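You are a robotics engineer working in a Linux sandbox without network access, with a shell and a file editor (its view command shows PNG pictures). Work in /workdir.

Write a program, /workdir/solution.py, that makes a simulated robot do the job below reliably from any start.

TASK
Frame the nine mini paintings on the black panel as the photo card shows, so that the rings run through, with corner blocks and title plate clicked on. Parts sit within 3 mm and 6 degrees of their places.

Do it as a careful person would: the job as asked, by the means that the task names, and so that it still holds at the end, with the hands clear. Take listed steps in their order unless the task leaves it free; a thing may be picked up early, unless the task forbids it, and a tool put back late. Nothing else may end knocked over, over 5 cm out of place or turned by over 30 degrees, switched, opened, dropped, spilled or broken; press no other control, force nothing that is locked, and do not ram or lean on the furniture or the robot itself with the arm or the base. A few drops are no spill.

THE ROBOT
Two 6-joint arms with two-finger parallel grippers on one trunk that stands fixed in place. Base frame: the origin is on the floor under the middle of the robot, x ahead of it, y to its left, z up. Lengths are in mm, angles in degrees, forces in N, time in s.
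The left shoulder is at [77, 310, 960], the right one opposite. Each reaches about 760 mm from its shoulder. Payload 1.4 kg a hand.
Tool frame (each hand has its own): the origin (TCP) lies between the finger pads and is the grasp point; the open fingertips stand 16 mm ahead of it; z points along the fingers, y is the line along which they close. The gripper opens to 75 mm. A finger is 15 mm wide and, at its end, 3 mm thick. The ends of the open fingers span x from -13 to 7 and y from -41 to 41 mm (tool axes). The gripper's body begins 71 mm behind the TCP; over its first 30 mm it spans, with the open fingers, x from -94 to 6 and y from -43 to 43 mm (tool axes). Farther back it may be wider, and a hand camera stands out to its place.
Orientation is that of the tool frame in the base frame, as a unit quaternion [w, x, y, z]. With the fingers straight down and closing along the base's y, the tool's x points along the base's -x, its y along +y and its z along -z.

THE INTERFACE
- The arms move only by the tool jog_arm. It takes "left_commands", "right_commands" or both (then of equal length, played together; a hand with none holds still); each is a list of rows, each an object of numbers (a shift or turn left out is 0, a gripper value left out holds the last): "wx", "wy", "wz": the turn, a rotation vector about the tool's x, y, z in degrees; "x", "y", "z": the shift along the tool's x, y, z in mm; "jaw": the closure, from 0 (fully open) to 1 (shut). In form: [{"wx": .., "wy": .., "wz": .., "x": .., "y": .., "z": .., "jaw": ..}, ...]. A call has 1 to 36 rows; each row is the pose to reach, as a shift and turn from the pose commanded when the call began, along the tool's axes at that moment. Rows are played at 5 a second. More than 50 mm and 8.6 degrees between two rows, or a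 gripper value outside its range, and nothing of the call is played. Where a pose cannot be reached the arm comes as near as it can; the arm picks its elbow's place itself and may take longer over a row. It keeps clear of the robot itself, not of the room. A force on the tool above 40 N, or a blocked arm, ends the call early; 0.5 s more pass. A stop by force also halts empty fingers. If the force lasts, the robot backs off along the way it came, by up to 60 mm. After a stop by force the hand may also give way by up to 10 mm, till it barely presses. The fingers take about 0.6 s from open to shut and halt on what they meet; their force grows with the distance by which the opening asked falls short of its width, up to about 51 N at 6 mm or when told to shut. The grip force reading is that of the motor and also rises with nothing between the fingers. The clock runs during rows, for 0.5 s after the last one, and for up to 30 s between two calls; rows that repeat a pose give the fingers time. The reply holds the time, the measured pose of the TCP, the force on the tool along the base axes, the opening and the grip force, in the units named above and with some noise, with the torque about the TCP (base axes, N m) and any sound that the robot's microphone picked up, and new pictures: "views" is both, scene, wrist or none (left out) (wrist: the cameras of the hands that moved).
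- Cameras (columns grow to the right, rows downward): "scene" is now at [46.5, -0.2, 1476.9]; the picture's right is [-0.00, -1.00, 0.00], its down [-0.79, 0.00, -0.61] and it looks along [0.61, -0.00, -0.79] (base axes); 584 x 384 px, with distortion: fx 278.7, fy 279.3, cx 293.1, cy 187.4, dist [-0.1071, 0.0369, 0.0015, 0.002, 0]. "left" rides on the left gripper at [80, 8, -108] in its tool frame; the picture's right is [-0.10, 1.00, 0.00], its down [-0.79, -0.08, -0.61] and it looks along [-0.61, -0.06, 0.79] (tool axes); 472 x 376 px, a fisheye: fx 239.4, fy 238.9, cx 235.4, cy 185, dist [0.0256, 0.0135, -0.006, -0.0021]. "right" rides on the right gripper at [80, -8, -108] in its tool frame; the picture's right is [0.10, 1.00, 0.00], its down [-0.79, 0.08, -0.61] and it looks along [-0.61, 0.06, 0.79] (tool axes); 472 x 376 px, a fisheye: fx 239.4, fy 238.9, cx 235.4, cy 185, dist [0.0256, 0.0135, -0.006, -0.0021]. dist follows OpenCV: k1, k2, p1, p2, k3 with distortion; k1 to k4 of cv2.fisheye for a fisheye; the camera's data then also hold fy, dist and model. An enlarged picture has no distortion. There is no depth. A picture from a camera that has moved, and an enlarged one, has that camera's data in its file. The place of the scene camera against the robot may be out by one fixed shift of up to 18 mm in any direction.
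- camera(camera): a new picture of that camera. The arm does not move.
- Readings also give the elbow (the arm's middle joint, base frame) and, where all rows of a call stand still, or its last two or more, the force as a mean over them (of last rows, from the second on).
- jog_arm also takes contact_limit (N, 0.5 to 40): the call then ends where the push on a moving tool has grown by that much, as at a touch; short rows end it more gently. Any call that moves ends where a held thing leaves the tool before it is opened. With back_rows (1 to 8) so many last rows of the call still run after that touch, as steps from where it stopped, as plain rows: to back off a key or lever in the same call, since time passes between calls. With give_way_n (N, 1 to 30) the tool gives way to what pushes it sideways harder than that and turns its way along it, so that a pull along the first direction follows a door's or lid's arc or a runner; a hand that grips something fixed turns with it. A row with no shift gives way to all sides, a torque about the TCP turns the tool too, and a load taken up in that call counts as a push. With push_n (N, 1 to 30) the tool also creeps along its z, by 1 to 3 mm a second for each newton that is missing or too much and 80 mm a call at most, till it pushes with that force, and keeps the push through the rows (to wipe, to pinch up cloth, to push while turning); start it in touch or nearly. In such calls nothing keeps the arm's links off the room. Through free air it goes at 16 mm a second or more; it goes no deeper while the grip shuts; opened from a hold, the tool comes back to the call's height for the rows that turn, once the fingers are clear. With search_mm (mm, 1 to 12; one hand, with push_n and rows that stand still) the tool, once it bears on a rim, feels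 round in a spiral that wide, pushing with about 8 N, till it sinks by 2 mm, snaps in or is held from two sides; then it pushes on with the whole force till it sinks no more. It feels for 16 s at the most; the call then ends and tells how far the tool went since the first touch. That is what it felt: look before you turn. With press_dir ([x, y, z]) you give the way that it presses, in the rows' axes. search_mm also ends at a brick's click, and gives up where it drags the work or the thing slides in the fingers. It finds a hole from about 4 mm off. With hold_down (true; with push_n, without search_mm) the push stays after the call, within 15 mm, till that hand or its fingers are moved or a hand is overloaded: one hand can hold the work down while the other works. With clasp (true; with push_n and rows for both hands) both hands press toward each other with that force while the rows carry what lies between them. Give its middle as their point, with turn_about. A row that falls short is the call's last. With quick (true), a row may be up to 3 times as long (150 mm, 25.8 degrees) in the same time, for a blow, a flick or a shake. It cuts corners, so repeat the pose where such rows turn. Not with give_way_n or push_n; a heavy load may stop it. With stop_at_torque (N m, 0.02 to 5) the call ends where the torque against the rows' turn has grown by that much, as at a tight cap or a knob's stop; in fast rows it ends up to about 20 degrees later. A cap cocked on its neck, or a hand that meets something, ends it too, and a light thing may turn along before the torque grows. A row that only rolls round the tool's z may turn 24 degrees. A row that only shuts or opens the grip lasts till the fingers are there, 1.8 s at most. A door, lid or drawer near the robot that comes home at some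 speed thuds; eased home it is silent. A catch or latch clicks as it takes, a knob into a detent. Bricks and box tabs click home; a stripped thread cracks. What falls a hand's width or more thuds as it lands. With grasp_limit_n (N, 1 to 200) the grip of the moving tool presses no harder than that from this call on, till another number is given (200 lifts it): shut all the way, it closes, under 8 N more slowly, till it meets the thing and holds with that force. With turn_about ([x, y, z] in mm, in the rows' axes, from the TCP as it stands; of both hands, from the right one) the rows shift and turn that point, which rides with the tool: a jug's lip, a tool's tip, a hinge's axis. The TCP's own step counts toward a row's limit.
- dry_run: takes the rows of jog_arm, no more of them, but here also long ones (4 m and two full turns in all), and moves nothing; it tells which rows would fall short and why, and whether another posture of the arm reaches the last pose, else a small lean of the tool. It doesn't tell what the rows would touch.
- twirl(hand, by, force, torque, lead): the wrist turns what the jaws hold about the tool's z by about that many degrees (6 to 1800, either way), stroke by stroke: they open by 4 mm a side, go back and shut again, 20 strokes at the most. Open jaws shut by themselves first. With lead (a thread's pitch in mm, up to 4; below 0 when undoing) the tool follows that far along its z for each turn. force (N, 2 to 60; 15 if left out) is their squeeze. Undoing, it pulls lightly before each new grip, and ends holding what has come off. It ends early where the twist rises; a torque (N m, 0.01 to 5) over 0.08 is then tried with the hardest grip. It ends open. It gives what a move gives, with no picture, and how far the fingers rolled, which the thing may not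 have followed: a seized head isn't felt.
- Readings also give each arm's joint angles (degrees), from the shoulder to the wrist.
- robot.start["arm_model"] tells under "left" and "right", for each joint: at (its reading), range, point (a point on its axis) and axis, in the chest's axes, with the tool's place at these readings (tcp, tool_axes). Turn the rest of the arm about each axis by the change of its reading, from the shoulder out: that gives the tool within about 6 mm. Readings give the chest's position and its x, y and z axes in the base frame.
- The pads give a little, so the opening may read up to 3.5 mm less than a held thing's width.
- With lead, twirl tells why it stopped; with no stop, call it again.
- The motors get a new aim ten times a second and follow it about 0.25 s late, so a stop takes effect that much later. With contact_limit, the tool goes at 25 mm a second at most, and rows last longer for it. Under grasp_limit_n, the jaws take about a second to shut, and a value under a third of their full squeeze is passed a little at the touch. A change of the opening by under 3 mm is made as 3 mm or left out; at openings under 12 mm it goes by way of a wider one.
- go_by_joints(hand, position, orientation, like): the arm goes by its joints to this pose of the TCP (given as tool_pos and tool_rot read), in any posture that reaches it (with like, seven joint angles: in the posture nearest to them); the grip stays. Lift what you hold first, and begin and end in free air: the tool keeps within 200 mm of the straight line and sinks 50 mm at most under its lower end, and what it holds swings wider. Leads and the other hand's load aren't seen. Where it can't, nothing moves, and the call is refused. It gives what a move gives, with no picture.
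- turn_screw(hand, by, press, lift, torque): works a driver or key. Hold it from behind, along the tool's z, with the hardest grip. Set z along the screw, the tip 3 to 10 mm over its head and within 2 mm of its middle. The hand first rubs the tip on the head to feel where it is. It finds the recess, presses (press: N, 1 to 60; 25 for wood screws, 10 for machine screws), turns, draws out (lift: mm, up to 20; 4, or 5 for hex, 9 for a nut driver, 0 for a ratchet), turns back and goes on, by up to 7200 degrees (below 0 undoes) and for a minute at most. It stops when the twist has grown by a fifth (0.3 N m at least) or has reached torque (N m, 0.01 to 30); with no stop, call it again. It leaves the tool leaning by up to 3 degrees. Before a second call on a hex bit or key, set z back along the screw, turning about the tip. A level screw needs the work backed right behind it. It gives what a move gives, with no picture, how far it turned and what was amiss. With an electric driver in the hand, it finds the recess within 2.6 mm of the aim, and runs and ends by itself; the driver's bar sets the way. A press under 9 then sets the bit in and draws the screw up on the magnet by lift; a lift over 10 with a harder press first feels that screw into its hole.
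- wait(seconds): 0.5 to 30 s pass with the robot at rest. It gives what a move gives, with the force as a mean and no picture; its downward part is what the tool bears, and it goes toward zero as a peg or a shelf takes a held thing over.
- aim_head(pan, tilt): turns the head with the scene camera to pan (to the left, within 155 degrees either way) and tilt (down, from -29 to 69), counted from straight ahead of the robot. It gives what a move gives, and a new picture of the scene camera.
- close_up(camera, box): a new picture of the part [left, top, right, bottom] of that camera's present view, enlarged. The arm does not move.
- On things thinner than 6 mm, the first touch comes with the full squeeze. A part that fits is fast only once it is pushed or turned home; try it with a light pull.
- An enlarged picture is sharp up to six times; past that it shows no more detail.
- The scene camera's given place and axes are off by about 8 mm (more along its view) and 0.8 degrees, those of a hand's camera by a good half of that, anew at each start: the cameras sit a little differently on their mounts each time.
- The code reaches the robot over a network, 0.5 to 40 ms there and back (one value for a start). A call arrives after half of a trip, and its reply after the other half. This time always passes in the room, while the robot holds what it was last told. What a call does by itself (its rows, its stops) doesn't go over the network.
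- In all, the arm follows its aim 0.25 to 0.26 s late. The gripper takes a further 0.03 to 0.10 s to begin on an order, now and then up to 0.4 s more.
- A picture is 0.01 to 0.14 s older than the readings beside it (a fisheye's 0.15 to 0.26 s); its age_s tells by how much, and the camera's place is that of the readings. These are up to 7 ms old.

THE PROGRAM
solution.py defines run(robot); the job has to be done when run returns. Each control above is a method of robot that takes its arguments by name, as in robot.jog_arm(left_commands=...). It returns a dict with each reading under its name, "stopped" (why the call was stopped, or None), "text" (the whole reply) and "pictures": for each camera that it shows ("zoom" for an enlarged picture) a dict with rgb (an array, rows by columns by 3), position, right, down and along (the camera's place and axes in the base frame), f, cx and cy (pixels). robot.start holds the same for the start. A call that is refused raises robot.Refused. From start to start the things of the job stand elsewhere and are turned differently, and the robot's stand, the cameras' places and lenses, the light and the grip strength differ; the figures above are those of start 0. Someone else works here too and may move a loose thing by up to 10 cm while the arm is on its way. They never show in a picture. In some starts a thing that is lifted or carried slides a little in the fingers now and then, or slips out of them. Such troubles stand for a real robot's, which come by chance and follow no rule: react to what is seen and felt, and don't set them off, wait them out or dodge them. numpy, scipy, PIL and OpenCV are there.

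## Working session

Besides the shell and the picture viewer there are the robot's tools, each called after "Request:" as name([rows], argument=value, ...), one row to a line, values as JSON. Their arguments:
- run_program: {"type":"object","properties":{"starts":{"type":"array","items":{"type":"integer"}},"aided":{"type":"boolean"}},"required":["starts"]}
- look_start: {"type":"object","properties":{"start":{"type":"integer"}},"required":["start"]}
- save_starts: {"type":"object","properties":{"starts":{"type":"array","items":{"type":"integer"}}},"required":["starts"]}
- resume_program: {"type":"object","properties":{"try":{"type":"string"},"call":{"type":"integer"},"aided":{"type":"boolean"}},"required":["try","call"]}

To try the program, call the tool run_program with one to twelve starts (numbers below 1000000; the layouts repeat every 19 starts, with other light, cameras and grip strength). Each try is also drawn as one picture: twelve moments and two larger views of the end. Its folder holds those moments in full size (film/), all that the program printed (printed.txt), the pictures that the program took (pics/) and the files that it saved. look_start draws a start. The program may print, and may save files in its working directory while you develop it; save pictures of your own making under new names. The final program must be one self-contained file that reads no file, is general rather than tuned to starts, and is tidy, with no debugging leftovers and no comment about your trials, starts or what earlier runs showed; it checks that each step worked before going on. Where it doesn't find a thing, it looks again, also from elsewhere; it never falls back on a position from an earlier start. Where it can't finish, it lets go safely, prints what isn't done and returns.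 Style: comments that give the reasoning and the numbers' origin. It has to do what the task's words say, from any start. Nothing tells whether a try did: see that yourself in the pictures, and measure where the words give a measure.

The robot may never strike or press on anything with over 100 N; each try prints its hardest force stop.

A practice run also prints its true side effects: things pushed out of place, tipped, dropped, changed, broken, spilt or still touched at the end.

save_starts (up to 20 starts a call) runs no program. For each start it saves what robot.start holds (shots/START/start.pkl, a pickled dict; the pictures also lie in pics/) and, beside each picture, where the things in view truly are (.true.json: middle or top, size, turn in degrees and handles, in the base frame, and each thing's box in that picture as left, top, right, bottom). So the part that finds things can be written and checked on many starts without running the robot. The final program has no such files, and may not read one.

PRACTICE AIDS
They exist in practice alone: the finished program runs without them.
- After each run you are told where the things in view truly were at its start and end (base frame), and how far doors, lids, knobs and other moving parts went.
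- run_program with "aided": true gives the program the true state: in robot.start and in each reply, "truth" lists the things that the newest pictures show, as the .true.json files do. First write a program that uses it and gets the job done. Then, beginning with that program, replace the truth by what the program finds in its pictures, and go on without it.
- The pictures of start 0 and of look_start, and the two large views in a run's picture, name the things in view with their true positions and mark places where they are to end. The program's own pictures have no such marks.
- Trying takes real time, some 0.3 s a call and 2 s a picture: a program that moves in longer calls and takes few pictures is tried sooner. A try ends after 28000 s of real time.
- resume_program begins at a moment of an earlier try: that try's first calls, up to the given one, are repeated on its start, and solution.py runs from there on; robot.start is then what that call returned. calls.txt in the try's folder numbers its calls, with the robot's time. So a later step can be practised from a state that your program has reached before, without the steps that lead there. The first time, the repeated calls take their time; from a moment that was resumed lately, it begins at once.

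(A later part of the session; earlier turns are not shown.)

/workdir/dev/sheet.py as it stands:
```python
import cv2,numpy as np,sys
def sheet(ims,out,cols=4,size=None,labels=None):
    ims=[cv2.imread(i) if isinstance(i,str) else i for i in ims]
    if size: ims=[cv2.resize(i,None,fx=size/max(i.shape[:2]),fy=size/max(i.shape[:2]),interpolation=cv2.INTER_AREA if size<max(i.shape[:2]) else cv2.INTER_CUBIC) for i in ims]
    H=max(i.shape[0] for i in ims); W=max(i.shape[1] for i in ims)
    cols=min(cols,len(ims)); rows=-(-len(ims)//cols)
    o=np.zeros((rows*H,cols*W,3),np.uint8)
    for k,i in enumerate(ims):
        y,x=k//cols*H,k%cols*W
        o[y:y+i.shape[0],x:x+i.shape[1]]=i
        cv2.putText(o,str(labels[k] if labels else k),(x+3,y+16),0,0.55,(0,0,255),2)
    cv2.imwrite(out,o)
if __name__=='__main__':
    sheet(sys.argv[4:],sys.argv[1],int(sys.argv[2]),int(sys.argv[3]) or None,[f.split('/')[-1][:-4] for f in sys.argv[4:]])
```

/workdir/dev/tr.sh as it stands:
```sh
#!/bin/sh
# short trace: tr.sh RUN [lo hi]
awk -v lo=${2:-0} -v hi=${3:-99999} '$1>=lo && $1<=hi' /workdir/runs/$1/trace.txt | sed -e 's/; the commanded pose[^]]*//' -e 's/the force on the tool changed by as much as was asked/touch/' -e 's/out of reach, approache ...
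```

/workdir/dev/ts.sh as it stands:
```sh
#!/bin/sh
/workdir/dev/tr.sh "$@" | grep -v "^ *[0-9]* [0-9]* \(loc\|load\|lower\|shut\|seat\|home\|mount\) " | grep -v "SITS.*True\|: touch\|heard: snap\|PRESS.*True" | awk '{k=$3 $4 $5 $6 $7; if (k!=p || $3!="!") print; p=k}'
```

Request:
run_program(starts=[42,44,46,48,49,57])

```text
start 42: the program ran to its end; ended at 889 s after 780 calls; force stops 1, the hardest at 40 N; side effects: none; picture: runs/017_start42/film.png
truly, at the start (base frame, mm): backing panel middle [568.0, -60.0, 754.0], turned -90.0 degrees; mini painting middle [370.0, -18.0, 748.0], turned -153.0 degrees; mini painting middle [521.0, 111.0, 755.0], turned 12.0 degrees; mini painting middle [416.0, 229.0, 757.0], turned -163.0 degrees; mini painting middle [620.0, 396.0, 754.0], turned 12.0 degrees; mini painting middle [576.0, 241.0, 757.0], turned 107.0 degrees; mini painting middle [391.0, 407.0, 753.0], turned 31.0 degrees; mini painting middle [500.0, 474.0, 748.0], turned 32.0 degrees; mini painting middle [355.0, 116.0, 755.0], turned 141.0 degrees; mini painting middle [503.0, 217.0, 757.0], turned -95.0 degrees; frame rail middle [428.0, -207.0, 750.0], turned -180.0 degrees; frame rail middle [603.0, -304.0, 762.0], turned -175.0 degrees; frame rail middle [520.0, -353.0, 762.0], turned 1.0 degrees; frame rail middle [521.0, -403.0, 762.0], turned 1.0 degrees; corner block middle [494.0, -599.0, 757.0], turned -38.0 degrees; corner block middle [390.0, -281.0, 766.0], turned -28.0 degrees
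truly, at the end (base frame, mm): backing panel middle [424.0, -61.0, 754.0], turned -90.0 degrees; mini painting middle [504.0, 3.0, 768.0], turned -90.0 degrees; mini painting middle [521.0, 110.0, 755.0], turned 12.0 degrees; mini painting middle [505.0, -124.0, 768.0], turned -90.0 degrees; mini painting middle [440.0, 3.0, 768.0], turned -90.0 degrees; mini painting middle [440.0, -61.0, 768.0], turned -90.0 degrees; mini painting middle [441.0, -125.0, 768.0], turned -90.0 degrees; mini painting middle [376.0, 4.0, 768.0], turned -90.0 degrees; mini painting middle [376.0, -61.0, 768.0], turned -90.0 degrees; mini painting middle [376.0, -124.0, 768.0], turned -90.0 degrees; frame rail middle [428.0, -207.0, 750.0], turned -180.0 degrees; frame rail middle [440.0, 50.0, 765.0], turned -180.0 degrees; frame rail middle [329.0, -61.0, 765.0], turned 90.0 degrees; frame rail middle [440.0, -172.0, 765.0], turned 0.0 degrees; corner block middle [494.0, -599.0, 757.0], turned -38.0 degrees; corner block middle [329.0, 50.0, 770.0], turned -90.0 degrees
Looking again: stopped in row 2 (right hand): the force on the tool passed its limit at 40 N (the readings are from after the stop); the commanded pose is now the measured one
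Looking again: the painting 2 is not where it was
Not done: 1 x painting not in place; 2 x corner block not in place; 1 x rail not in place

start 44: the program ran to its end; ended at 1055 s after 885 calls; force stops 0; side effects: none; picture: runs/017_start44/film.png
truly, at the start (base frame, mm): backing panel middle [518.0, -110.0, 754.0], turned -90.0 degrees; mini painting middle [505.0, 85.0, 757.0], turned -100.0 degrees; mini painting middle [586.0, 378.0, 748.0], turned -3.0 degrees; mini painting middle [594.0, 123.0, 753.0], turned -133.0 degrees; mini painting middle [606.0, 285.0, 754.0], turned 141.0 degrees; mini painting middle [422.0, 354.0, 755.0], turned 150.0 degrees; mini painting middle [397.0, 124.0, 757.0], turned 122.0 degrees; mini painting middle [314.0, -5.0, 748.0], turned 33.0 degrees; mini painting middle [280.0, 374.0, 753.0], turned 171.0 degrees; mini painting middle [395.0, 234.0, 757.0], turned 145.0 degrees; frame rail middle [294.0, -192.0, 758.0], turned 87.0 degrees; frame rail middle [463.0, -352.0, 762.0], turned -2.0 degrees; frame rail middle [461.0, -402.0, 762.0], turned -2.0 degrees; frame rail middle [459.0, -452.0, 762.0], turned -2.0 degrees; corner block middle [277.0, -405.0, 766.0], turned 73.0 degrees; corner block middle [492.0, -649.0, 757.0], turned 10.0 degrees
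truly, at the end (base frame, mm): backing panel middle [396.0, -111.0, 754.0], turned -90.0 degrees; mini painting middle [477.0, -48.0, 768.0], turned -90.0 degrees; mini painting middle [476.0, -112.0, 768.0], turned -90.0 degrees; mini painting middle [476.0, -176.0, 768.0], turned -91.0 degrees; mini painting middle [413.0, -48.0, 768.0], turned -91.0 degrees; mini painting middle [412.0, -111.0, 768.0], turned -91.0 degrees; mini painting middle [412.0, -175.0, 768.0], turned -90.0 degrees; mini painting middle [349.0, -47.0, 768.0], turned -90.0 degrees; mini painting middle [347.0, -111.0, 768.0], turned -90.0 degrees; mini painting middle [348.0, -175.0, 768.0], turned -91.0 degrees; frame rail middle [523.0, -112.0, 765.0], turned 90.0 degrees; frame rail middle [301.0, -111.0, 765.0], turned 89.0 degrees; frame rail middle [411.0, -222.0, 765.0], turned 0.0 degrees; frame rail middle [413.0, 0.0, 765.0], turned 0.0 degrees; corner block middle [300.0, -221.0, 770.0], turned 179.0 degrees; corner block middle [522.0, -223.0, 770.0], turned 89.0 degrees
Looking again: stopped in row 5 (right hand): the held thing left the tool; the commanded pose is now the measured one
Looking again: stopped in row 9 (right hand): the held thing left the tool; the commanded pose is now the measured one
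Looking again: stopped in row 2 (left hand): the held thing left the tool; the commanded pose is now the measured one
Looking again: something lies where the painting 9 was to go
Looking again: stopped in row 5 (right hand): the held thing left the tool; the commanded pose is now the measured one
Done: all parts are in place.

start 46: the program ran to its end; ended at 1128 s after 924 calls; force stops 0; side effects: none; picture: runs/017_start46/film.png
truly, at the start (base frame, mm): backing panel middle [564.0, 85.0, 754.0], turned -180.0 degrees; mini painting middle [594.0, 495.0, 757.0], turned -64.0 degrees; mini painting middle [355.0, 201.0, 748.0], turned 72.0 degrees; mini painting middle [564.0, 409.0, 757.0], turned 8.0 degrees; mini painting middle [661.0, 280.0, 753.0], turned 2.0 degrees; mini painting middle [602.0, 602.0, 748.0], turned -110.0 degrees; mini painting middle [421.0, 330.0, 757.0], turned 73.0 degrees; mini painting middle [369.0, 593.0, 748.0], turned -102.0 degrees; mini painting middle [403.0, 400.0, 757.0], turned 178.0 degrees; mini painting middle [496.0, 342.0, 757.0], turned -89.0 degrees; frame rail middle [520.0, -106.0, 762.0], turned -2.0 degrees; frame rail middle [575.0, -154.0, 762.0], turned 178.0 degrees; frame rail middle [517.0, -206.0, 762.0], turned -2.0 degrees; frame rail middle [515.0, -256.0, 762.0], turned -2.0 degrees; corner block middle [352.0, -412.0, 757.0], turned -55.0 degrees; corner block middle [591.0, -428.0, 757.0], turned 178.0 degrees
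truly, at the end (base frame, mm): backing panel middle [410.0, 87.0, 754.0], turned -179.0 degrees; mini painting middle [474.0, 8.0, 768.0], turned -180.0 degrees; mini painting middle [411.0, 7.0, 768.0], turned -180.0 degrees; mini painting middle [347.0, 6.0, 768.0], turned -179.0 degrees; mini painting middle [474.0, 72.0, 768.0], turned -180.0 degrees; mini painting middle [409.0, 71.0, 768.0], turned -179.0 degrees; mini painting middle [346.0, 71.0, 768.0], turned -180.0 degrees; mini painting middle [473.0, 136.0, 768.0], turned -180.0 degrees; mini painting middle [409.0, 136.0, 768.0], turned -179.0 degrees; mini painting middle [345.0, 135.0, 768.0], turned -179.0 degrees; frame rail middle [521.0, 72.0, 765.0], turned 91.0 degrees; frame rail middle [299.0, 70.0, 765.0], turned -89.0 degrees; frame rail middle [409.0, 182.0, 765.0], turned 0.0 degrees; frame rail middle [411.0, -40.0, 765.0], turned 1.0 degrees; corner block middle [300.0, -41.0, 770.0], turned 90.0 degrees; corner block middle [298.0, 181.0, 770.0], turned -89.0 degrees
Looking again: the panel is not where it was
Looking again: the panel is not where it was
Looking again: the panel is not where it was
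Looking again: the panel is not where it was
Looking again: the panel is not where it was
Done: all parts are in place.

start 48: the program ran to its end; ended at 846 s after 681 calls; force stops 0; side effects: none; picture: runs/017_start48/film.png
truly, at the start (base frame, mm): backing panel middle [518.0, -110.0, 754.0], turned -90.0 degrees; mini painting middle [493.0, 133.0, 757.0], turned -58.0 degrees; mini painting middle [398.0, 369.0, 753.0], turned -9.0 degrees; mini painting middle [642.0, 82.0, 748.0], turned -16.0 degrees; mini painting middle [641.0, 373.0, 748.0], turned 122.0 degrees; mini painting middle [299.0, 269.0, 757.0], turned 8.0 degrees; mini painting middle [302.0, 176.0, 757.0], turned -66.0 degrees; mini painting middle [333.0, -210.0, 748.0], turned 87.0 degrees; mini painting middle [356.0, 98.0, 757.0], turned 165.0 degrees; mini painting middle [415.0, 220.0, 757.0], turned -63.0 degrees; frame rail middle [469.0, -292.0, 762.0], turned 2.0 degrees; frame rail middle [634.0, -353.0, 753.0], turned -103.0 degrees; frame rail middle [472.0, -392.0, 762.0], turned 2.0 degrees; frame rail middle [474.0, -442.0, 762.0], turned 2.0 degrees; corner block middle [346.0, -615.0, 757.0], turned 113.0 degrees; corner block middle [386.0, -532.0, 766.0], turned 43.0 degrees
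truly, at the end (base frame, mm): backing panel middle [393.0, -112.0, 754.0], turned -90.0 degrees; mini painting middle [474.0, -48.0, 768.0], turned -91.0 degrees; mini painting middle [474.0, -113.0, 768.0], turned -90.0 degrees; mini painting middle [473.0, -176.0, 768.0], turned -91.0 degrees; mini painting middle [410.0, -49.0, 768.0], turned -91.0 degrees; mini painting middle [410.0, -112.0, 768.0], turned -91.0 degrees; mini painting middle [409.0, -176.0, 768.0], turned -91.0 degrees; mini painting middle [346.0, -48.0, 768.0], turned -90.0 degrees; mini painting middle [345.0, -111.0, 768.0], turned -91.0 degrees; mini painting middle [345.0, -176.0, 768.0], turned -90.0 degrees; frame rail middle [410.0, -1.0, 765.0], turned 0.0 degrees; frame rail middle [520.0, -113.0, 765.0], turned -90.0 degrees; frame rail middle [408.0, -223.0, 765.0], turned 0.0 degrees; frame rail middle [298.0, -112.0, 765.0], turned 89.0 degrees; corner block middle [299.0, -1.0, 770.0], turned 180.0 degrees; corner block middle [298.0, -223.0, 770.0], turned 180.0 degrees
Done: all parts are in place.

start 49: the program ran to its end; ended at 1031 s after 831 calls; force stops 0; side effects: none; picture: runs/017_start49/film.png
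truly, at the start (base frame, mm): backing panel middle [568.0, -10.0, 754.0], turned -90.0 degrees; mini painting middle [359.0, 89.0, 748.0], turned 37.0 degrees; mini painting middle [646.0, 189.0, 755.0], turned -21.0 degrees; mini painting middle [636.0, 384.0, 755.0], turned 82.0 degrees; mini painting middle [446.0, 487.0, 748.0], turned 8.0 degrees; mini painting middle [385.0, 174.0, 757.0], turned 113.0 degrees; mini painting middle [398.0, 275.0, 757.0], turned -36.0 degrees; mini painting middle [366.0, -30.0, 748.0], turned -36.0 degrees; mini painting middle [549.0, 216.0, 757.0], turned -5.0 degrees; mini painting middle [492.0, 326.0, 757.0], turned 70.0 degrees; frame rail middle [452.0, -179.0, 753.0], turned -179.0 degrees; frame rail middle [640.0, -238.0, 762.0], turned 177.0 degrees; frame rail middle [533.0, -310.0, 762.0], turned 0.0 degrees; frame rail middle [533.0, -360.0, 762.0], turned 0.0 degrees; corner block middle [601.0, -530.0, 757.0], turned -4.0 degrees; corner block middle [494.0, -430.0, 766.0], turned 141.0 degrees
truly, at the end (base frame, mm): backing panel middle [423.0, -11.0, 754.0], turned -90.0 degrees; mini painting middle [504.0, 53.0, 768.0], turned -91.0 degrees; mini painting middle [504.0, -12.0, 768.0], turned -90.0 degrees; mini painting middle [504.0, -75.0, 768.0], turned -90.0 degrees; mini painting middle [440.0, 53.0, 768.0], turned -90.0 degrees; mini painting middle [439.0, -11.0, 768.0], turned -90.0 degrees; mini painting middle [440.0, -75.0, 768.0], turned -90.0 degrees; mini painting middle [376.0, 53.0, 768.0], turned -90.0 degrees; mini painting middle [376.0, -11.0, 768.0], turned -90.0 degrees; mini painting middle [375.0, -75.0, 768.0], turned -90.0 degrees; frame rail middle [439.0, 100.0, 765.0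], turned 180.0 degrees; frame rail middle [551.0, -11.0, 765.0], turned -90.0 degrees; frame rail middle [439.0, -122.0, 765.0], turned 0.0 degrees; frame rail middle [329.0, -11.0, 765.0], turned 90.0 degrees; corner block middle [551.0, 100.0, 770.0], turned 90.0 degrees; corner block middle [329.0, 100.0, 770.0], turned 90.0 degrees
Looking again: something lies where the title plate was to go
Done: all parts are in place.

start 57: the program ran to its end; ended at 14 s after 23 calls; force stops 0; side effects: none; picture: runs/017_start57/film.png
truly, at the start (base frame, mm): backing panel middle [564.0, -52.0, 754.0], turned -93.0 degrees; mini painting middle [498.0, 155.0, 757.0], turned 92.0 degrees; mini painting middle [605.0, 151.0, 757.0], turned 171.0 degrees; mini painting middle [364.0, 80.0, 748.0], turned 19.0 degrees; mini painting middle [399.0, 412.0, 753.0], turned 79.0 degrees; mini painting middle [628.0, 452.0, 748.0], turned -38.0 degrees; mini painting middle [329.0, 413.0, 753.0], turned 95.0 degrees; mini painting middle [345.0, 180.0, 757.0], turned -164.0 degrees; mini painting middle [513.0, 349.0, 757.0], turned 178.0 degrees; mini painting middle [533.0, 270.0, 757.0], turned 5.0 degrees; frame rail middle [547.0, -236.0, 762.0], turned 1.0 degrees; frame rail middle [547.0, -286.0, 762.0], turned 1.0 degrees; frame rail middle [487.0, -338.0, 762.0], turned 174.0 degrees; frame rail middle [548.0, -386.0, 762.0], turned 1.0 degrees; corner block middle [671.0, -551.0, 757.0], turned 65.0 degrees; corner block middle [341.0, -368.0, 755.0], turned 91.0 degrees
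truly, at the end (base frame, mm): backing panel middle [564.0, -52.0, 754.0], turned -93.0 degrees; mini painting middle [498.0, 155.0, 757.0], turned 92.0 degrees; mini painting middle [605.0, 151.0, 757.0], turned 171.0 degrees; mini painting middle [364.0, 80.0, 748.0], turned 19.0 degrees; mini painting middle [399.0, 412.0, 753.0], turned 79.0 degrees; mini painting middle [628.0, 452.0, 748.0], turned -38.0 degrees; mini painting middle [329.0, 413.0, 753.0], turned 95.0 degrees; mini painting middle [345.0, 180.0, 757.0], turned -164.0 degrees; mini painting middle [513.0, 349.0, 757.0], turned 178.0 degrees; mini painting middle [533.0, 270.0, 757.0], turned 5.0 degrees; frame rail middle [547.0, -236.0, 762.0], turned 1.0 degrees; frame rail middle [547.0, -286.0, 762.0], turned 1.0 degrees; frame rail middle [487.0, -338.0, 762.0], turned 174.0 degrees; frame rail middle [548.0, -386.0, 762.0], turned 1.0 degrees; corner block middle [671.0, -551.0, 757.0], turned 65.0 degrees; corner block middle [341.0, -368.0, 755.0], turned 91.0 degrees
Not done: the panel or the photo card is nowhere to be seen.
```

```bash
cd /workdir; cat runs/017_start57/trace.txt; ls runs/017_start57 runs/017_start57/pics | head -50; cat src/40_card.py; W=170 dev/ts.sh 017_start42
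```

```text
  23    14 END real 37
runs/017_start57:
calls.txt
film
film.png
log.pkl
pics
printed.txt
solution.py
trace.txt

runs/017_start57/pics:
000_left.json
000_left.png
000_right.json
000_right.png
000_scene.json
000_scene.png
004_scene.json
004_scene.png
005_zoom.json
005_zoom.png
006_zoom.json
006_zoom.png
007_zoom.json
007_zoom.png
008_zoom.json
008_zoom.png
009_zoom.json
009_zoom.png
010_zoom.json
010_zoom.png
011_scene.json
011_scene.png
012_zoom.json
012_zoom.png
013_zoom.json
013_zoom.png
014_zoom.json
014_zoom.png
015_zoom.json
015_zoom.png
016_zoom.json
016_zoom.png
017_zoom.json
017_zoom.png
018_scene.json
018_scene.png
019_zoom.json
019_zoom.png
020_zoom.json
# ----------------------------------------------------------------------------
# Colours, and the photo card.
# ----------------------------------------------------------------------------

def tints(colours, grey):
    """Redness, yellowness and lightness against a grey, as logarithms, so that shade tells little."""
    red, green, blue = np.moveaxis(np.log((np.maximum(colours, 0) + 10) / (np.asarray(grey) + 10)), -1, 0)
    return red - green, green - blue, (red + green + blue) / 3


def ramp(values, low, high):
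    return np.clip((values - low) / (high - low), 0, 1)


def standardised(values):
    return unit((values - values.mean()).ravel())


class Card:
    """The photo card: a drawing of the finished panel, in the panel's own proportions."""

    DRAWING = np.array([[-128.0, 128, 0], [128, 128, 0], [128, -160, 0], [-128, -160, 0]])
    FOOT = np.array([0, -176.0, 0])  # the white margin below the drawing is 16 wide

    def __init__(self, view, frame):
        # `frame` lays the drawing at full size on the lines of sight through it.
        self.frame, self.eye = frame, view.camera[:3, 3]
        self.white = np.median(view.flat(frame @ shift(y=136), 200, 6, 3), axis=(0, 1))
        self.cells = [self.hues(view.flat(frame @ shift(*seat[:2, 3]), 44, 44, 4), self.white)
                      for seat in PAINTING.seats]
        self.title = self.script(view, frame @ PLATE.seats[0], 66, 12)

    @classmethod
    def find(cls, view):
        """The dark quadrilateral that has nine coloured cells with black between them, or None."""
        grey = np.log(cv2.GaussianBlur(view.image, (0, 0), 0.7).mean(axis=2) + 10)
        lens = np.array([[view.f, 0, view.centre[0]], [0, view.f, view.centre[1]], [0, 0, 1]])
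        ticks = np.abs((np.arange(-94, 96, 4) + PITCH / 2) % PITCH - PITCH / 2) < 25
        pattern = standardised(np.outer(ticks, ticks).astype(float))
        best, found = 0.6, None
        for level in np.linspace(*np.percentile(grey, (1, 80)), 14):
            for contour in cv2.findContours(np.uint8(grey < level), cv2.RETR_LIST, cv2.CHAIN_APPROX_SIMPLE)[0]:
                corners = cv2.approxPolyDP(cv2.convexHull(contour), 4, True)[:, 0].astype(float)
                if len(corners) != 4 or cv2.contourArea(contour) < (0.12 * view.f) ** 2:
                    continue
                corners = corners[np.argsort(np.arctan2(*(corners - corners.mean(axis=0)).T[::-1]))]
                _, vector, place = cv2.solvePnP(cls.DRAWING, corners, lens, None, flags=cv2.SOLVEPNP_SQPNP)
                frame = view.camera @ pose(cv2.Rodrigues(vector)[0], place[:, 0])
                likeness = pattern @ standardised(np.log(view.flat(frame, 192, 192, 4).max(axis=2) + 10))
                if likeness > best:
                    best, found = likeness, frame
        return None if found is None else cls(view, found)

    def obstacle(self, level):
        """The card and the room behind it, where its stand is. Its foot is on the table."""
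        foot = transform(self.frame, self.FOOT)
        scale = (self.eye[2] - level) / (self.eye[2] - foot[2])
        size = 320 * scale
        frame = pose(self.frame[:3, :3], self.eye + scale * (foot - self.eye))
        return Shape(block(size + 8, size + 8, -40, 4, (0, size / 2))), frame

    @staticmethod
    def hues(colours, grey):
        """Hue as a direction, which glare leaves alone; white and grey are the third axis."""
        red, yellow, _ = tints(colours, grey)
        return unit(np.dstack([red, yellow, np.full_like(red, 0.25)]))

    def likeness(self, view, frame, grey):
        """How like a painting's face is to each cell, for each quarter turn of its frame."""
        face = self.hues(view.flat(frame @ shift(z=PAINTING.size[2]), 44, 44, 4), grey)
        return np.array([[(cell * np.rot90(face, -k)).sum(axis=2).mean() for k in range(4)] for cell in self.cells])

    @staticmethod
    def script(view, frame, width, height):
        """Dark strokes of about a millimetre, without the shade of their ground."""
        grey = np.float32(np.log(view.flat(frame, width, height, 0.5).mean(axis=2) + 10))
        return cv2.GaussianBlur(grey, (0, 0), 6) - cv2.GaussianBlur(grey, (0, 0), 1)

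    def title_match(self, view, frame):
        """How like the plate's title is to the card's: about 0.8 the right way round, else 0.4."""
        face = self.script(view, frame @ shift(z=PLATE.size[2]), 76, 18)
        return max(cv2.matchTemplate(face, cv2.resize(self.title, None, fx=scale, fy=scale), cv2.TM_CCOEFF_NORMED).max()
                   for scale in (0.95, 0.98, 1.01, 1.04, 1.07))
 25 14 survey 17 panel [576.6 -59.1 766. ] -90.1 edge [291.6 -59.1 754.4]
 44 44 STEP title plate [ 337.2 -111.4 754.4] right cost 1.3 lean -5 seat 0 [ 0. -145. 0.]
 78 84 STEP rail [ 511.6 -352. 763.4] right cost 1.4 lean 0 seat 2 [ -0. -111. 0.]
 105 112 STEP rail [ 512.7 -402. 763.4] right cost 1.8 lean 10 seat 3 [111. -0. 0.]
 130 139 STEP corner block [ 338.7 -495. 763.4] right cost 0.1 lean 0 seat 3 [ 111. -111. 0.]
 166 178 STEP rail [ 594.7 -303.2 763.4] right cost 6.9 lean 30 seat 1 [-111. 0. 0.]
 192 206 STEP corner block [ 381.8 -279.9 763.4] right cost 2.0 lean 20 seat 2 [-111. -111. 0.]
 247 257 STEP painting 1 [361.8 -16.3 754.4] left cost 4.0 lean 0 seat None [435. 155. 763.4]
 268 292 STEP rail [ 419.2 -193.3 764.4] right cost 4.3 lean 0 seat None [ 435. -532. 764.4]
 272 302 holes -0.05
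 272 302 identify changed rail
 272 302 SLIDE right [577.7 -58. 766. ] to [427.4 -58. 766. ]
 303 337 identify changed rail
 303 337 survey 18 panel [432.6 -61.9 766. ] -90.1 edge [291.6 -59.1 754.4]
 303 337 STEP painting 7 [493. 472.8 754.4] left cost 1.2 lean 0 seat 6 [-64. -64. 7.5]
 330 370 STEP painting 8 [347.8 116.9 760.5] left cost 1.3 lean 5 seat 7 [ 0. -64. 7.5]
 357 403 STEP painting 9 [495.3 215.9 763.4] left cost 3.1 lean 20 seat 8 [ 64. -64. 7.5]
 391 438 STEP painting 1 [435.1 152.4 763.4] left cost 3.6 lean 20 seat 0 [-64. 64. 7.5]
 415 466 STEP painting 4 [613.8 394.2 760.1] left cost 4.2 lean 25 seat 3 [-64. 0. 7.5]
 442 496 STEP painting 6 [383.5 404.4 759.7] left cost 5.3 lean 30 seat 5 [64. 0. 7.5]
 466 527 STEP painting 3 [408.3 228.1 763.4] left cost 8.3 lean 0 seat None [400. 155. 763.4]
 483 549 STEP painting 3 [400. 155. 763.4] right cost 4.3 lean 25 seat 2 [64. 64. 7.5]
 511 585 STEP painting 5 [568.4 240.4 763.4] left cost 7.1 lean -10 seat None [435. 225. 763.4]
 529 615 STEP painting 5 [435. 225. 763.4] left cost 2.6 lean 15 seat 4 [0. 0. 7.5]
 553 642 STEP painting 2 [469.4 92.5 754.4] right cost 7.2 lean 25 seat None [ 435. -650. 754.4]
 558 658 ! ["right hand REACH: row 3 (row 3: the arm can't take that pose from this posture; short by 2.0 mm and 8.0 degrees)"]
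 561 660 TROUBLE stopped in row 2 (right hand): the force on the tool passed its limit at 40 N (the readings are from after the stop)
 562 667 ! ['stops so far: 1, the hardest at 40 N']
 568 667 identify changed rail
 568 667 survey 17 panel [432.6 -61.8 766. ] -90.1 edge [291.6 -59.1 754.4]
 568 667 REVISIT rail 3
 569 674 ! ['stops so far: 1, the hardest at 40 N']
 571 675 REVISIT rail 1
 572 679 ! ['stops so far: 1, the hardest at 40 N']
 582 688 identify changed rail
 582 688 survey 17 panel [432.6 -61.9 766. ] -90.0 edge [291.6 -59.1 754.4]
 582 688 REVISIT rail 3
 583 695 ! ['stops so far: 1, the hardest at 40 N']
 585 696 REVISIT rail 1
 586 700 ! ['stops so far: 1, the hardest at 40 N']
 596 709 identify changed rail
 596 709 survey 17 panel [432.6 -61.8 766. ] -90.1 edge [291.6 -59.1 754.4]
 603 714 survey 18 panel [433.4 -63.8 766. ] -90.1 edge [291.6 -59.1 754.4]
 603 714 STEP painting 2 [ 424.1 -123.6 789.5] right cost 1.6 lean 5 seat 1 [ 0. 64. 7.5]
 604 722 ! ['stops so far: 1, the hardest at 40 N']
 606 723 identify changed painting 6
 606 723 STEP painting 6 [ 429.4 -124.7 781.5] right cost 2.4 lean 0 seat 5 [64. 0. 7.5]
 607 727 ! ['stops so far: 1, the hardest at 40 N']
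 636 751 REVISIT painting 1 0
 637 753 ! ['stops so far: 1, the hardest at 40 N']
 647 761 identify changed rail
 647 761 survey 17 panel [432.6 -61.8 766. ] -90.0 edge [291.6 -59.1 754.4]
 654 766 survey 18 panel [433.5 -63.8 766. ] -90.0 edge [291.6 -59.1 754.4]
 654 766 STEP painting 2 [ 424.6 -123.8 789.5] right cost 1.7 lean 10 seat 1 [ 0. 64. 7.5]
 655 774 ! ['stops so far: 1, the hardest at 40 N']
 657 775 identify changed painting 6
 657 775 STEP painting 6 [ 429.9 -125.8 780.9] right cost 2.4 lean 0 seat 5 [64. 0. 7.5]
 658 779 ! ['stops so far: 1, the hardest at 40 N']
 687 803 REVISIT painting 1 0
 688 806 ! ['stops so far: 1, the hardest at 40 N']
 698 813 identify changed rail
 698 813 survey 18 panel [432.6 -61.8 766.1] -90.0 edge [291.6 -59.1 754.4]
 698 813 STEP painting 2 [ 374.5 -126.1 790.7] right cost 1.3 lean 5 seat 1 [ 0. 64. 7.5]
 699 820 ! ['stops so far: 1, the hardest at 40 N']
 701 821 identify changed painting 9
 701 821 STEP painting 9 [ 373.5 -127.1 774.5] right cost 3.0 lean 10 seat 8 [ 64. -64. 7.5]
 702 823 ! ['stops so far: 1, the hardest at 40 N']
 742 855 identify changed rail
 742 855 survey 17 panel [432.7 -61.8 766.1] -90.1 edge [291.6 -59.1 754.4]
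 749 860 survey 18 panel [433.4 -63.7 766.1] -90.1 edge [291.6 -59.1 754.4]
 749 860 STEP painting 2 [469.9 90.5 754.4] left cost 8.6 lean 0 seat None [400. 155. 763.4]
 750 870 ! ['stops so far: 1, the hardest at 40 N']
 752 871 TROUBLE the painting 2 is not where it was
 753 877 ! ['stops so far: 1, the hardest at 40 N']
 760 878 identify changed rail
 760 878 survey 17 panel [432.6 -61.9 766.1] -90.1 edge [291.6 -59.1 754.4]
 766 878 identify changed rail
 766 878 survey 17 panel [432.6 -61.9 766.1] -90.1 edge [291.6 -59.1 754.4]
 773 886 survey 17 panel [433.5 -63.7 766.1] -90.1 edge [291.6 -59.1 754.4]
 780 889 survey 17 panel [432.6 -59.7 766.1] -90.0 edge [291.6 -59.1 754.4]
 780 889 END
```

```bash
cd /workdir/dev; python3 - <<'E'
import cv2,numpy as np
a=cv2.imread('../runs/017_start42/ov/0025_survey.jpg'); b=cv2.imread('../runs/017_start42/ov/0766_survey.jpg')
cv2.imwrite('../view/a.jpg',np.vstack([a[60:560,200:1400],b[60:560,200:1400]]))
a=cv2.imread('../runs/017_start57/pics/004_scene.png'); cv2.imwrite('../view/b.jpg',cv2.resize(a,None,fx=2,fy=2))
E
```

```text
(no output)
```

View /workdir/view/a.jpg

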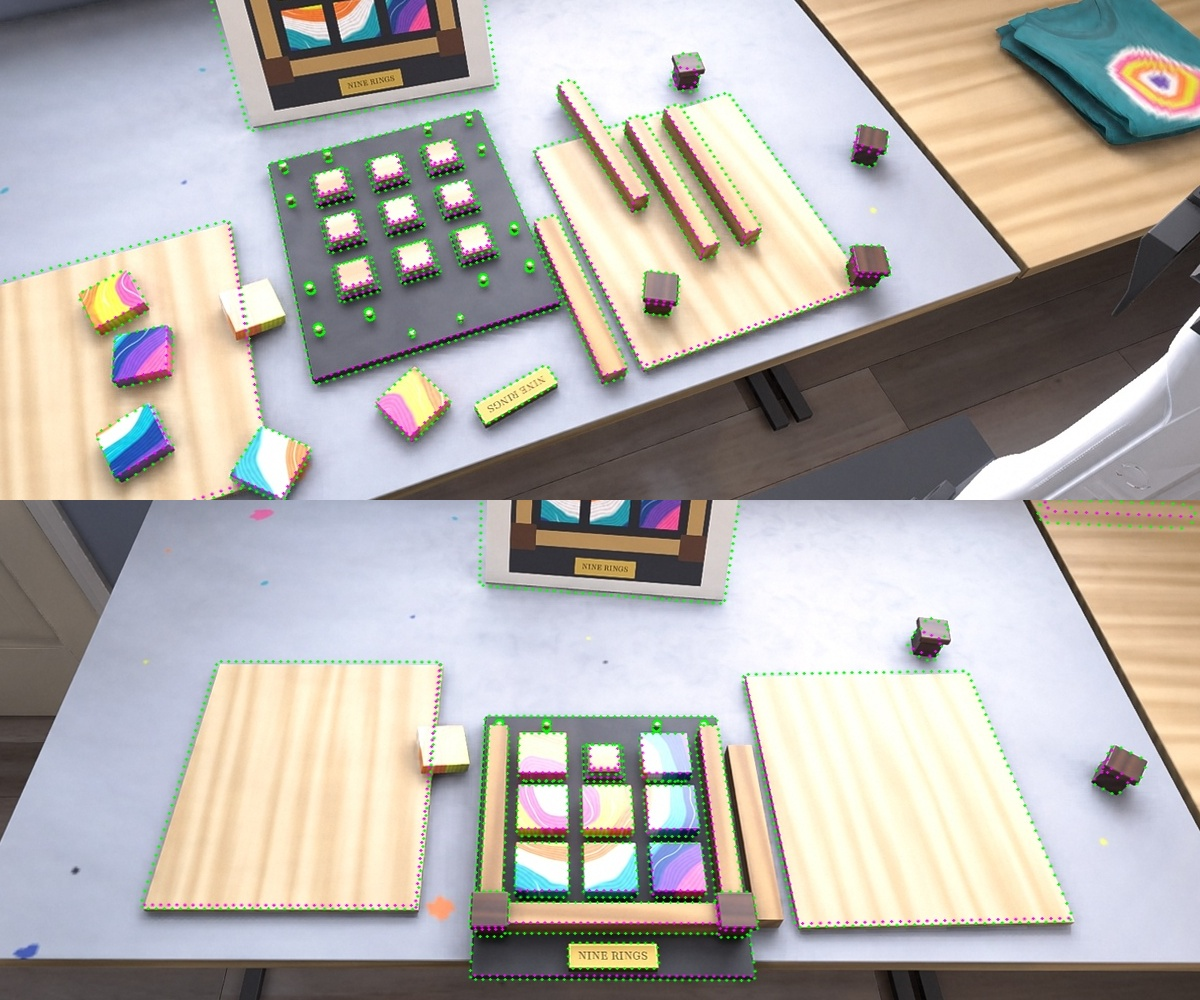

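View /workdir/view/b.jpg

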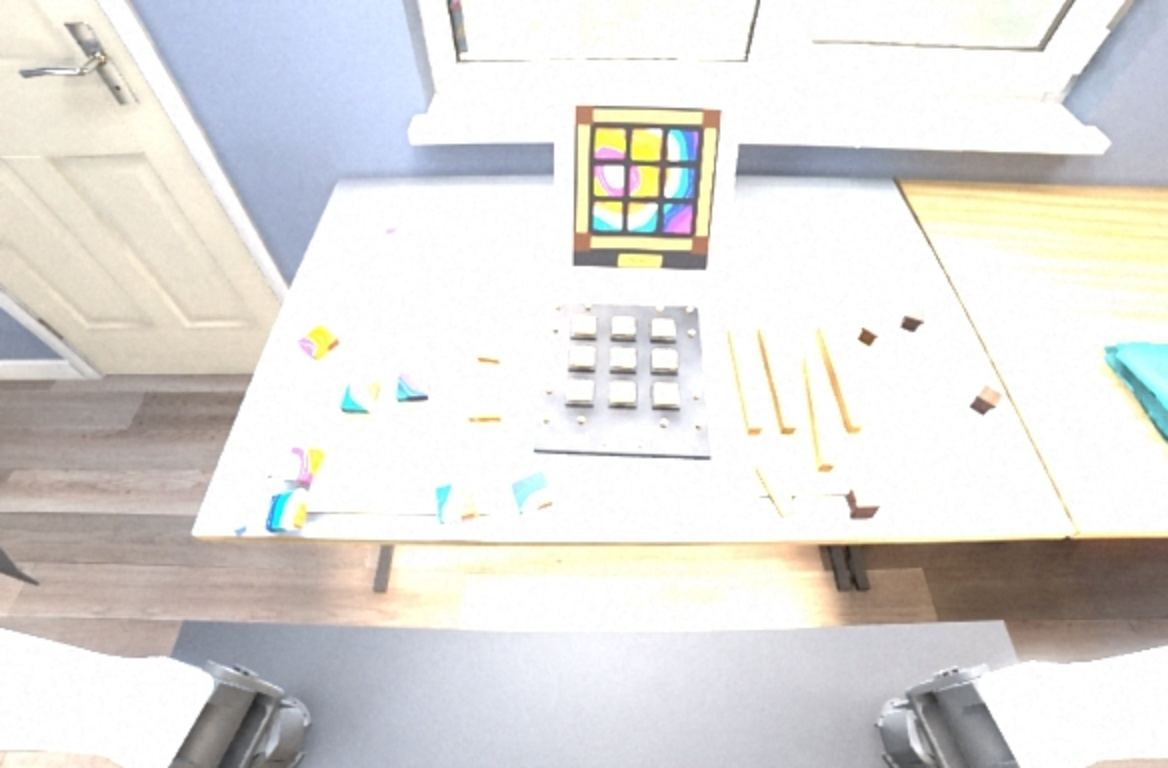

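```bash
cd /workdir/dev; python3 sheet.py ../view/a.jpg 4 390 ../runs/017_start57/pics/00{5,6,7,8,9}_zoom.png ../runs/017_start57/pics/010_zoom.png ../runs/017_start57/pics/000_{left,right,scene}.png ../runs/017_start57/pics/{011,018}_scene.png; ls ../shots | wc -l; ls ../shots | tr '\n' ' '; cat ../runs/017_start57/pics/004_scene.json
```

```text
19
0 1 10 11 12 13 14 15 16 17 18 2 3 4 5 6 7 8 9 {"position": [43.8, -0.0, 1473.7], "right": [0.0, -1.0, 0.0], "down": [-0.8099, 0.0, -0.5866], "along": [0.5866, 0.0, -0.8099], "f": 284.9, "cx": 293.1, "cy": 187.4, "fy": 285.5, "dist": [-0.1071, 0.0369, 0.0015, 0.002, 0], "model": "radial", "age_s": 0.023}
```

View /workdir/view/a.jpg

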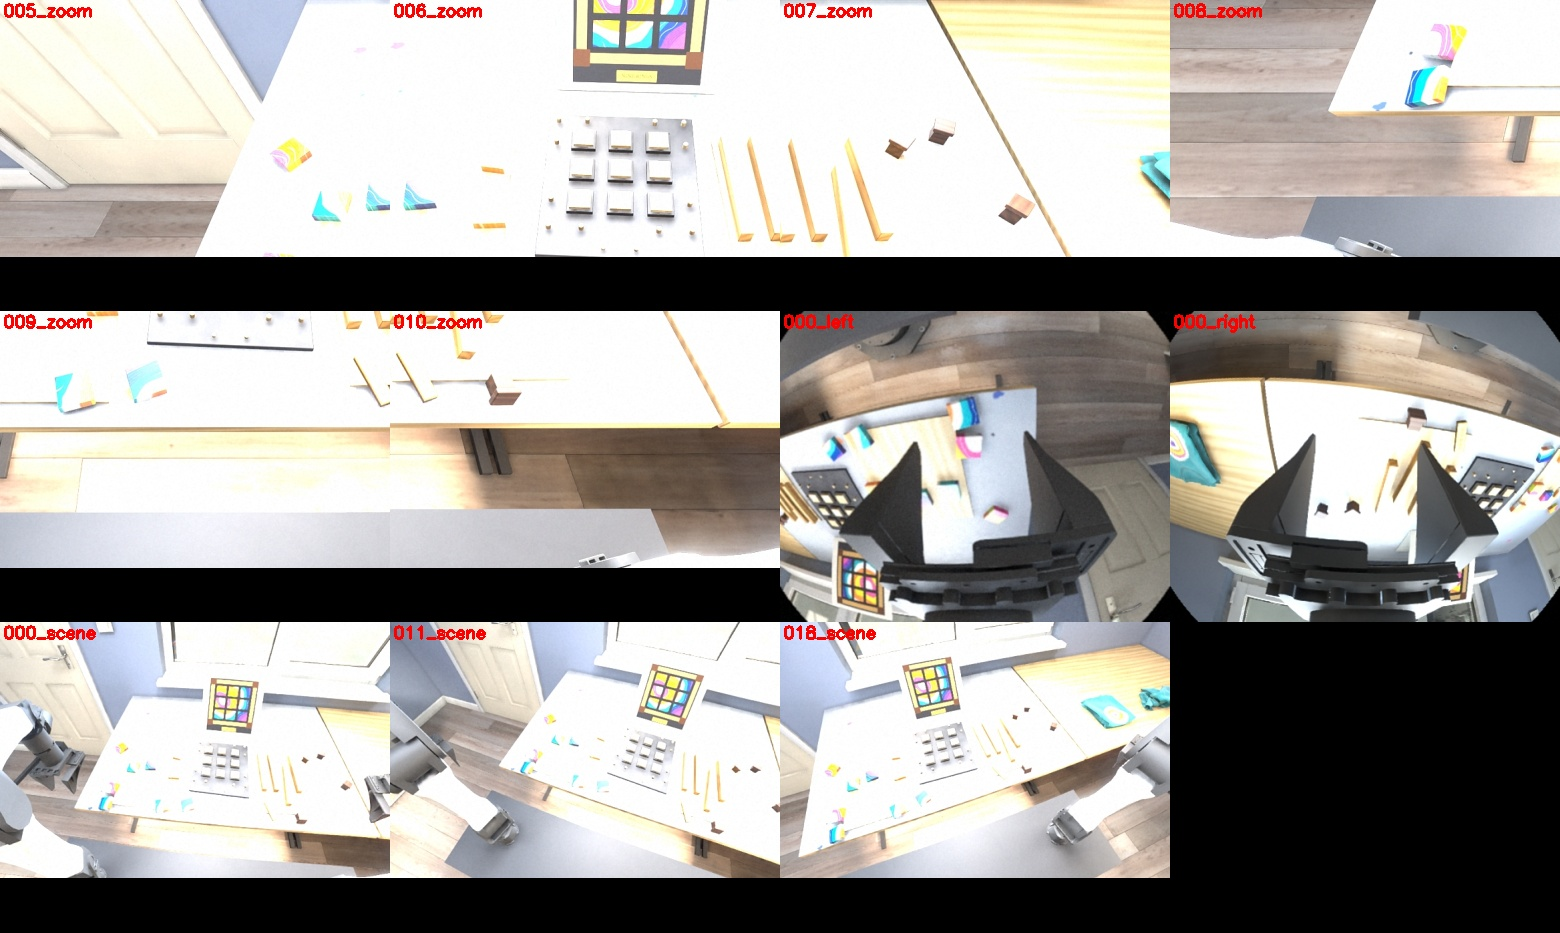

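Request:
save_starts(starts=[1000,1001,1002,1003,1004,1005,1006,1007,1008,1009,1010,1011,1012,1013,1014,1015,1016,1017,1018,1019])

```text
shots/1000: start.pkl, pics/000_scene.true.json, pics/000_right.true.json, pics/000_left.true.json
shots/1001: start.pkl, pics/000_scene.true.json, pics/000_right.true.json, pics/000_left.true.json
shots/1002: start.pkl, pics/000_scene.true.json, pics/000_right.true.json, pics/000_left.true.json
shots/1003: start.pkl, pics/000_scene.true.json, pics/000_right.true.json, pics/000_left.true.json
shots/1004: start.pkl, pics/000_scene.true.json, pics/000_right.true.json, pics/000_left.true.json
shots/1005: start.pkl, pics/000_scene.true.json, pics/000_right.true.json, pics/000_left.true.json
shots/1006: start.pkl, pics/000_scene.true.json, pics/000_right.true.json, pics/000_left.true.json
shots/1007: start.pkl, pics/000_scene.true.json, pics/000_right.true.json, pics/000_left.true.json
shots/1008: start.pkl, pics/000_scene.true.json, pics/000_right.true.json, pics/000_left.true.json
shots/1009: start.pkl, pics/000_scene.true.json, pics/000_right.true.json, pics/000_left.true.json
shots/1010: start.pkl, pics/000_scene.true.json, pics/000_right.true.json, pics/000_left.true.json
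shots/1011: start.pkl, pics/000_scene.true.json, pics/000_right.true.json, pics/000_left.true.json
shots/1012: start.pkl, pics/000_scene.true.json, pics/000_right.true.json, pics/000_left.true.json
shots/1013: start.pkl, pics/000_scene.true.json, pics/000_right.true.json, pics/000_left.true.json
shots/1014: start.pkl, pics/000_scene.true.json, pics/000_right.true.json, pics/000_left.true.json
shots/1015: start.pkl, pics/000_scene.true.json, pics/000_right.true.json, pics/000_left.true.json
shots/1016: start.pkl, pics/000_scene.true.json, pics/000_right.true.json, pics/000_left.true.json
shots/1017: start.pkl, pics/000_scene.true.json, pics/000_right.true.json, pics/000_left.true.json
shots/1018: start.pkl, pics/000_scene.true.json, pics/000_right.true.json, pics/000_left.true.json
shots/1019: start.pkl, pics/000_scene.true.json, pics/000_right.true.json, pics/000_left.true.json
```

Request:
save_starts(starts=[1020,1021,1022,1023,1024,1025,1026,1027,1028,1029,1030,1031,1032,1033,1034,1035,1036,1037,1038,1039])

```text
shots/1020: start.pkl, pics/000_scene.true.json, pics/000_right.true.json, pics/000_left.true.json
shots/1021: start.pkl, pics/000_scene.true.json, pics/000_right.true.json, pics/000_left.true.json
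shots/1022: start.pkl, pics/000_scene.true.json, pics/000_right.true.json, pics/000_left.true.json
shots/1023: start.pkl, pics/000_scene.true.json, pics/000_right.true.json, pics/000_left.true.json
shots/1024: start.pkl, pics/000_scene.true.json, pics/000_right.true.json, pics/000_left.true.json
shots/1025: start.pkl, pics/000_scene.true.json, pics/000_right.true.json, pics/000_left.true.json
shots/1026: start.pkl, pics/000_scene.true.json, pics/000_right.true.json, pics/000_left.true.json
shots/1027: start.pkl, pics/000_scene.true.json, pics/000_right.true.json, pics/000_left.true.json
shots/1028: start.pkl, pics/000_scene.true.json, pics/000_right.true.json, pics/000_left.true.json
shots/1029: start.pkl, pics/000_scene.true.json, pics/000_right.true.json, pics/000_left.true.json
shots/1030: start.pkl, pics/000_scene.true.json, pics/000_right.true.json, pics/000_left.true.json
shots/1031: start.pkl, pics/000_scene.true.json, pics/000_right.true.json, pics/000_left.true.json
shots/1032: start.pkl, pics/000_scene.true.json, pics/000_right.true.json, pics/000_left.true.json
shots/1033: start.pkl, pics/000_scene.true.json, pics/000_right.true.json, pics/000_left.true.json
shots/1034: start.pkl, pics/000_scene.true.json, pics/000_right.true.json, pics/000_left.true.json
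shots/1035: start.pkl, pics/000_scene.true.json, pics/000_right.true.json, pics/000_left.true.json
shots/1036: start.pkl, pics/000_scene.true.json, pics/000_right.true.json, pics/000_left.true.json
shots/1037: start.pkl, pics/000_scene.true.json, pics/000_right.true.json, pics/000_left.true.json
shots/1038: start.pkl, pics/000_scene.true.json, pics/000_right.true.json, pics/000_left.true.json
shots/1039: start.pkl, pics/000_scene.true.json, pics/000_right.true.json, pics/000_left.true.json
```

Request:
save_starts(starts=[1040,1041,1042,1043,1044,1045,1046,1047,1048,1049,1050,1051,1052,1053,1054,1055,1056,1057,1058,1059])

```text
shots/1040: start.pkl, pics/000_scene.true.json, pics/000_right.true.json, pics/000_left.true.json
shots/1041: start.pkl, pics/000_scene.true.json, pics/000_right.true.json, pics/000_left.true.json
shots/1042: start.pkl, pics/000_scene.true.json, pics/000_right.true.json, pics/000_left.true.json
shots/1043: start.pkl, pics/000_scene.true.json, pics/000_right.true.json, pics/000_left.true.json
shots/1044: start.pkl, pics/000_scene.true.json, pics/000_right.true.json, pics/000_left.true.json
shots/1045: start.pkl, pics/000_scene.true.json, pics/000_right.true.json, pics/000_left.true.json
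shots/1046: start.pkl, pics/000_scene.true.json, pics/000_right.true.json, pics/000_left.true.json
shots/1047: start.pkl, pics/000_scene.true.json, pics/000_right.true.json, pics/000_left.true.json
shots/1048: start.pkl, pics/000_scene.true.json, pics/000_right.true.json, pics/000_left.true.json
shots/1049: start.pkl, pics/000_scene.true.json, pics/000_right.true.json, pics/000_left.true.json
shots/1050: start.pkl, pics/000_scene.true.json, pics/000_right.true.json, pics/000_left.true.json
shots/1051: start.pkl, pics/000_scene.true.json, pics/000_right.true.json, pics/000_left.true.json
shots/1052: start.pkl, pics/000_scene.true.json, pics/000_right.true.json, pics/000_left.true.json
shots/1053: start.pkl, pics/000_scene.true.json, pics/000_right.true.json, pics/000_left.true.json
shots/1054: start.pkl, pics/000_scene.true.json, pics/000_right.true.json, pics/000_left.true.json
shots/1055: start.pkl, pics/000_scene.true.json, pics/000_right.true.json, pics/000_left.true.json
shots/1056: start.pkl, pics/000_scene.true.json, pics/000_right.true.json, pics/000_left.true.json
shots/1057: start.pkl, pics/000_scene.true.json, pics/000_right.true.json, pics/000_left.true.json
shots/1058: start.pkl, pics/000_scene.true.json, pics/000_right.true.json, pics/000_left.true.json
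shots/1059: start.pkl, pics/000_scene.true.json, pics/000_right.true.json, pics/000_left.true.json
```

```bash
cd /workdir/dev; cat > l1.py <<'E'
import glob,cv2,numpy as np,re
R=[]
for f in glob.glob('../shots/*/pics/000_scene.png')+glob.glob('../runs/0[01][7-9]_*/pics/000_scene.png')+glob.glob('../runs/01[36]_*/pics/000_scene.png'):
    n=int(re.findall(r'(\d+)/pics',f)[0]); a=cv2.imread(f)
    if any(r[1]==n for r in R): continue
    t=a[140:250,170:430]
    R.append(((t.min(2)>=248).mean(),n,np.median(t.mean(2)),a.mean(),a,[cv2.imread(f.replace('scene',h)) for h in('left','right')]))
R.sort(key=lambda r:-r[0]-r[2]/1000)
print(len(R)); print(' '.join('%d:%.2f/%d/%d'%(r[1],r[0],r[2],r[3]) for r in R))
def tile(r):
    a=cv2.resize(r[4][30:290,100:500],(390,254)); cv2.putText(a,str(r[1]),(3,20),0,.7,(0,0,255),2); return a
S=R[:16]+R[-4:]
cv2.imwrite('../view/a.jpg',np.vstack([np.hstack([tile(r) for r in S[i:i+4]]) for i in range(0,20,4)]))
E
python3 l1.py
```

```text
111
57:0.76/254/223 1016:0.03/206/117 41:0.01/197/122 1009:0.00/194/138 0:0.00/192/131 33:0.00/190/125 1010:0.01/184/117 1003:0.00/185/136 1032:0.00/182/124 50:0.00/178/131 30:0.00/177/115 20:0.00/174/131 16:0.00/174/137 1029:0.00/176/125 7:0.00/173/110 1001:0.01/170/120 1013:0.00/175/122 1059:0.00/171/110 1030:0.00/170/120 1048:0.01/165/113 1037:0.01/167/114 38:0.00/169/117 1049:0.00/171/113 1022:0.00/169/127 1053:0.00/167/116 15:0.00/166/122 1052:0.00/166/107 1014:0.00/165/107 11:0.00/163/130 1043:0.00/166/114 2:0.00/164/112 1:0.00/161/113 1046:0.00/158/112 1007:0.00/158/109 1039:0.00/157/113 1004:0.00/157/113 52:0.00/158/111 1015:0.00/157/113 1033:0.00/155/111 17:0.00/157/103 24:0.00/152/122 1042:0.00/156/115 1055:0.00/153/104 19:0.00/156/99 1017:0.00/155/109 1040:0.00/152/108 1005:0.00/154/105 28:0.00/154/112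 9:0.01/142/121 1020:0.00/153/105 5:0.00/151/108 1031:0.01/147/107 1011:0.00/152/100 39:0.00/152/111 1024:0.00/151/108 23:0.00/149/101 1050:0.00/146/129 1025:0.00/151/115 1054:0.00/151/100 18:0.00/149/130 49:0.00/145/117 1035:0.00/142/113 48:0.00/141/107 1058:0.00/145/101 1018:0.00/143/103 47:0.00/144/103 36:0.00/144/106 1026:0.00/144/92 1056:0.00/143/101 1047:0.00/143/105 12:0.00/143/108 1006:0.00/142/109 1023:0.00/142/104 21:0.00/141/106 35:0.00/139/99 1034:0.00/138/108 31:0.00/137/117 25:0.00/138/105 1002:0.00/137/95 1000:0.00/137/102 4:0.00/137/107 46:0.00/136/113 34:0.00/135/98 40:0.00/135/111 22:0.00/133/111 8:0.00/133/98 6:0.00/132/104 14:0.00/132/112 1041:0.00/132/113 1019:0.00/131/96 1008:0.00/130/93 26:0.00/130/98 1044:0.00/128/99 27:0.00/126/104 3:0.00/125/107 1028:0.00/124/91 13:0.00/124/99 1036:0.00/123/95 1038:0.00/121/118 10:0.00/120/105 1051:0.00/120/88 1057:0.00/118/93 42:0.00/113/128 1012:0.00/110/101 32:0.00/100/108 44:0.00/98/106 37:0.00/90/79 29:0.00/86/101 1021:0.00/83/105 1027:0.00/82/94 1045:0.00/70/90
```

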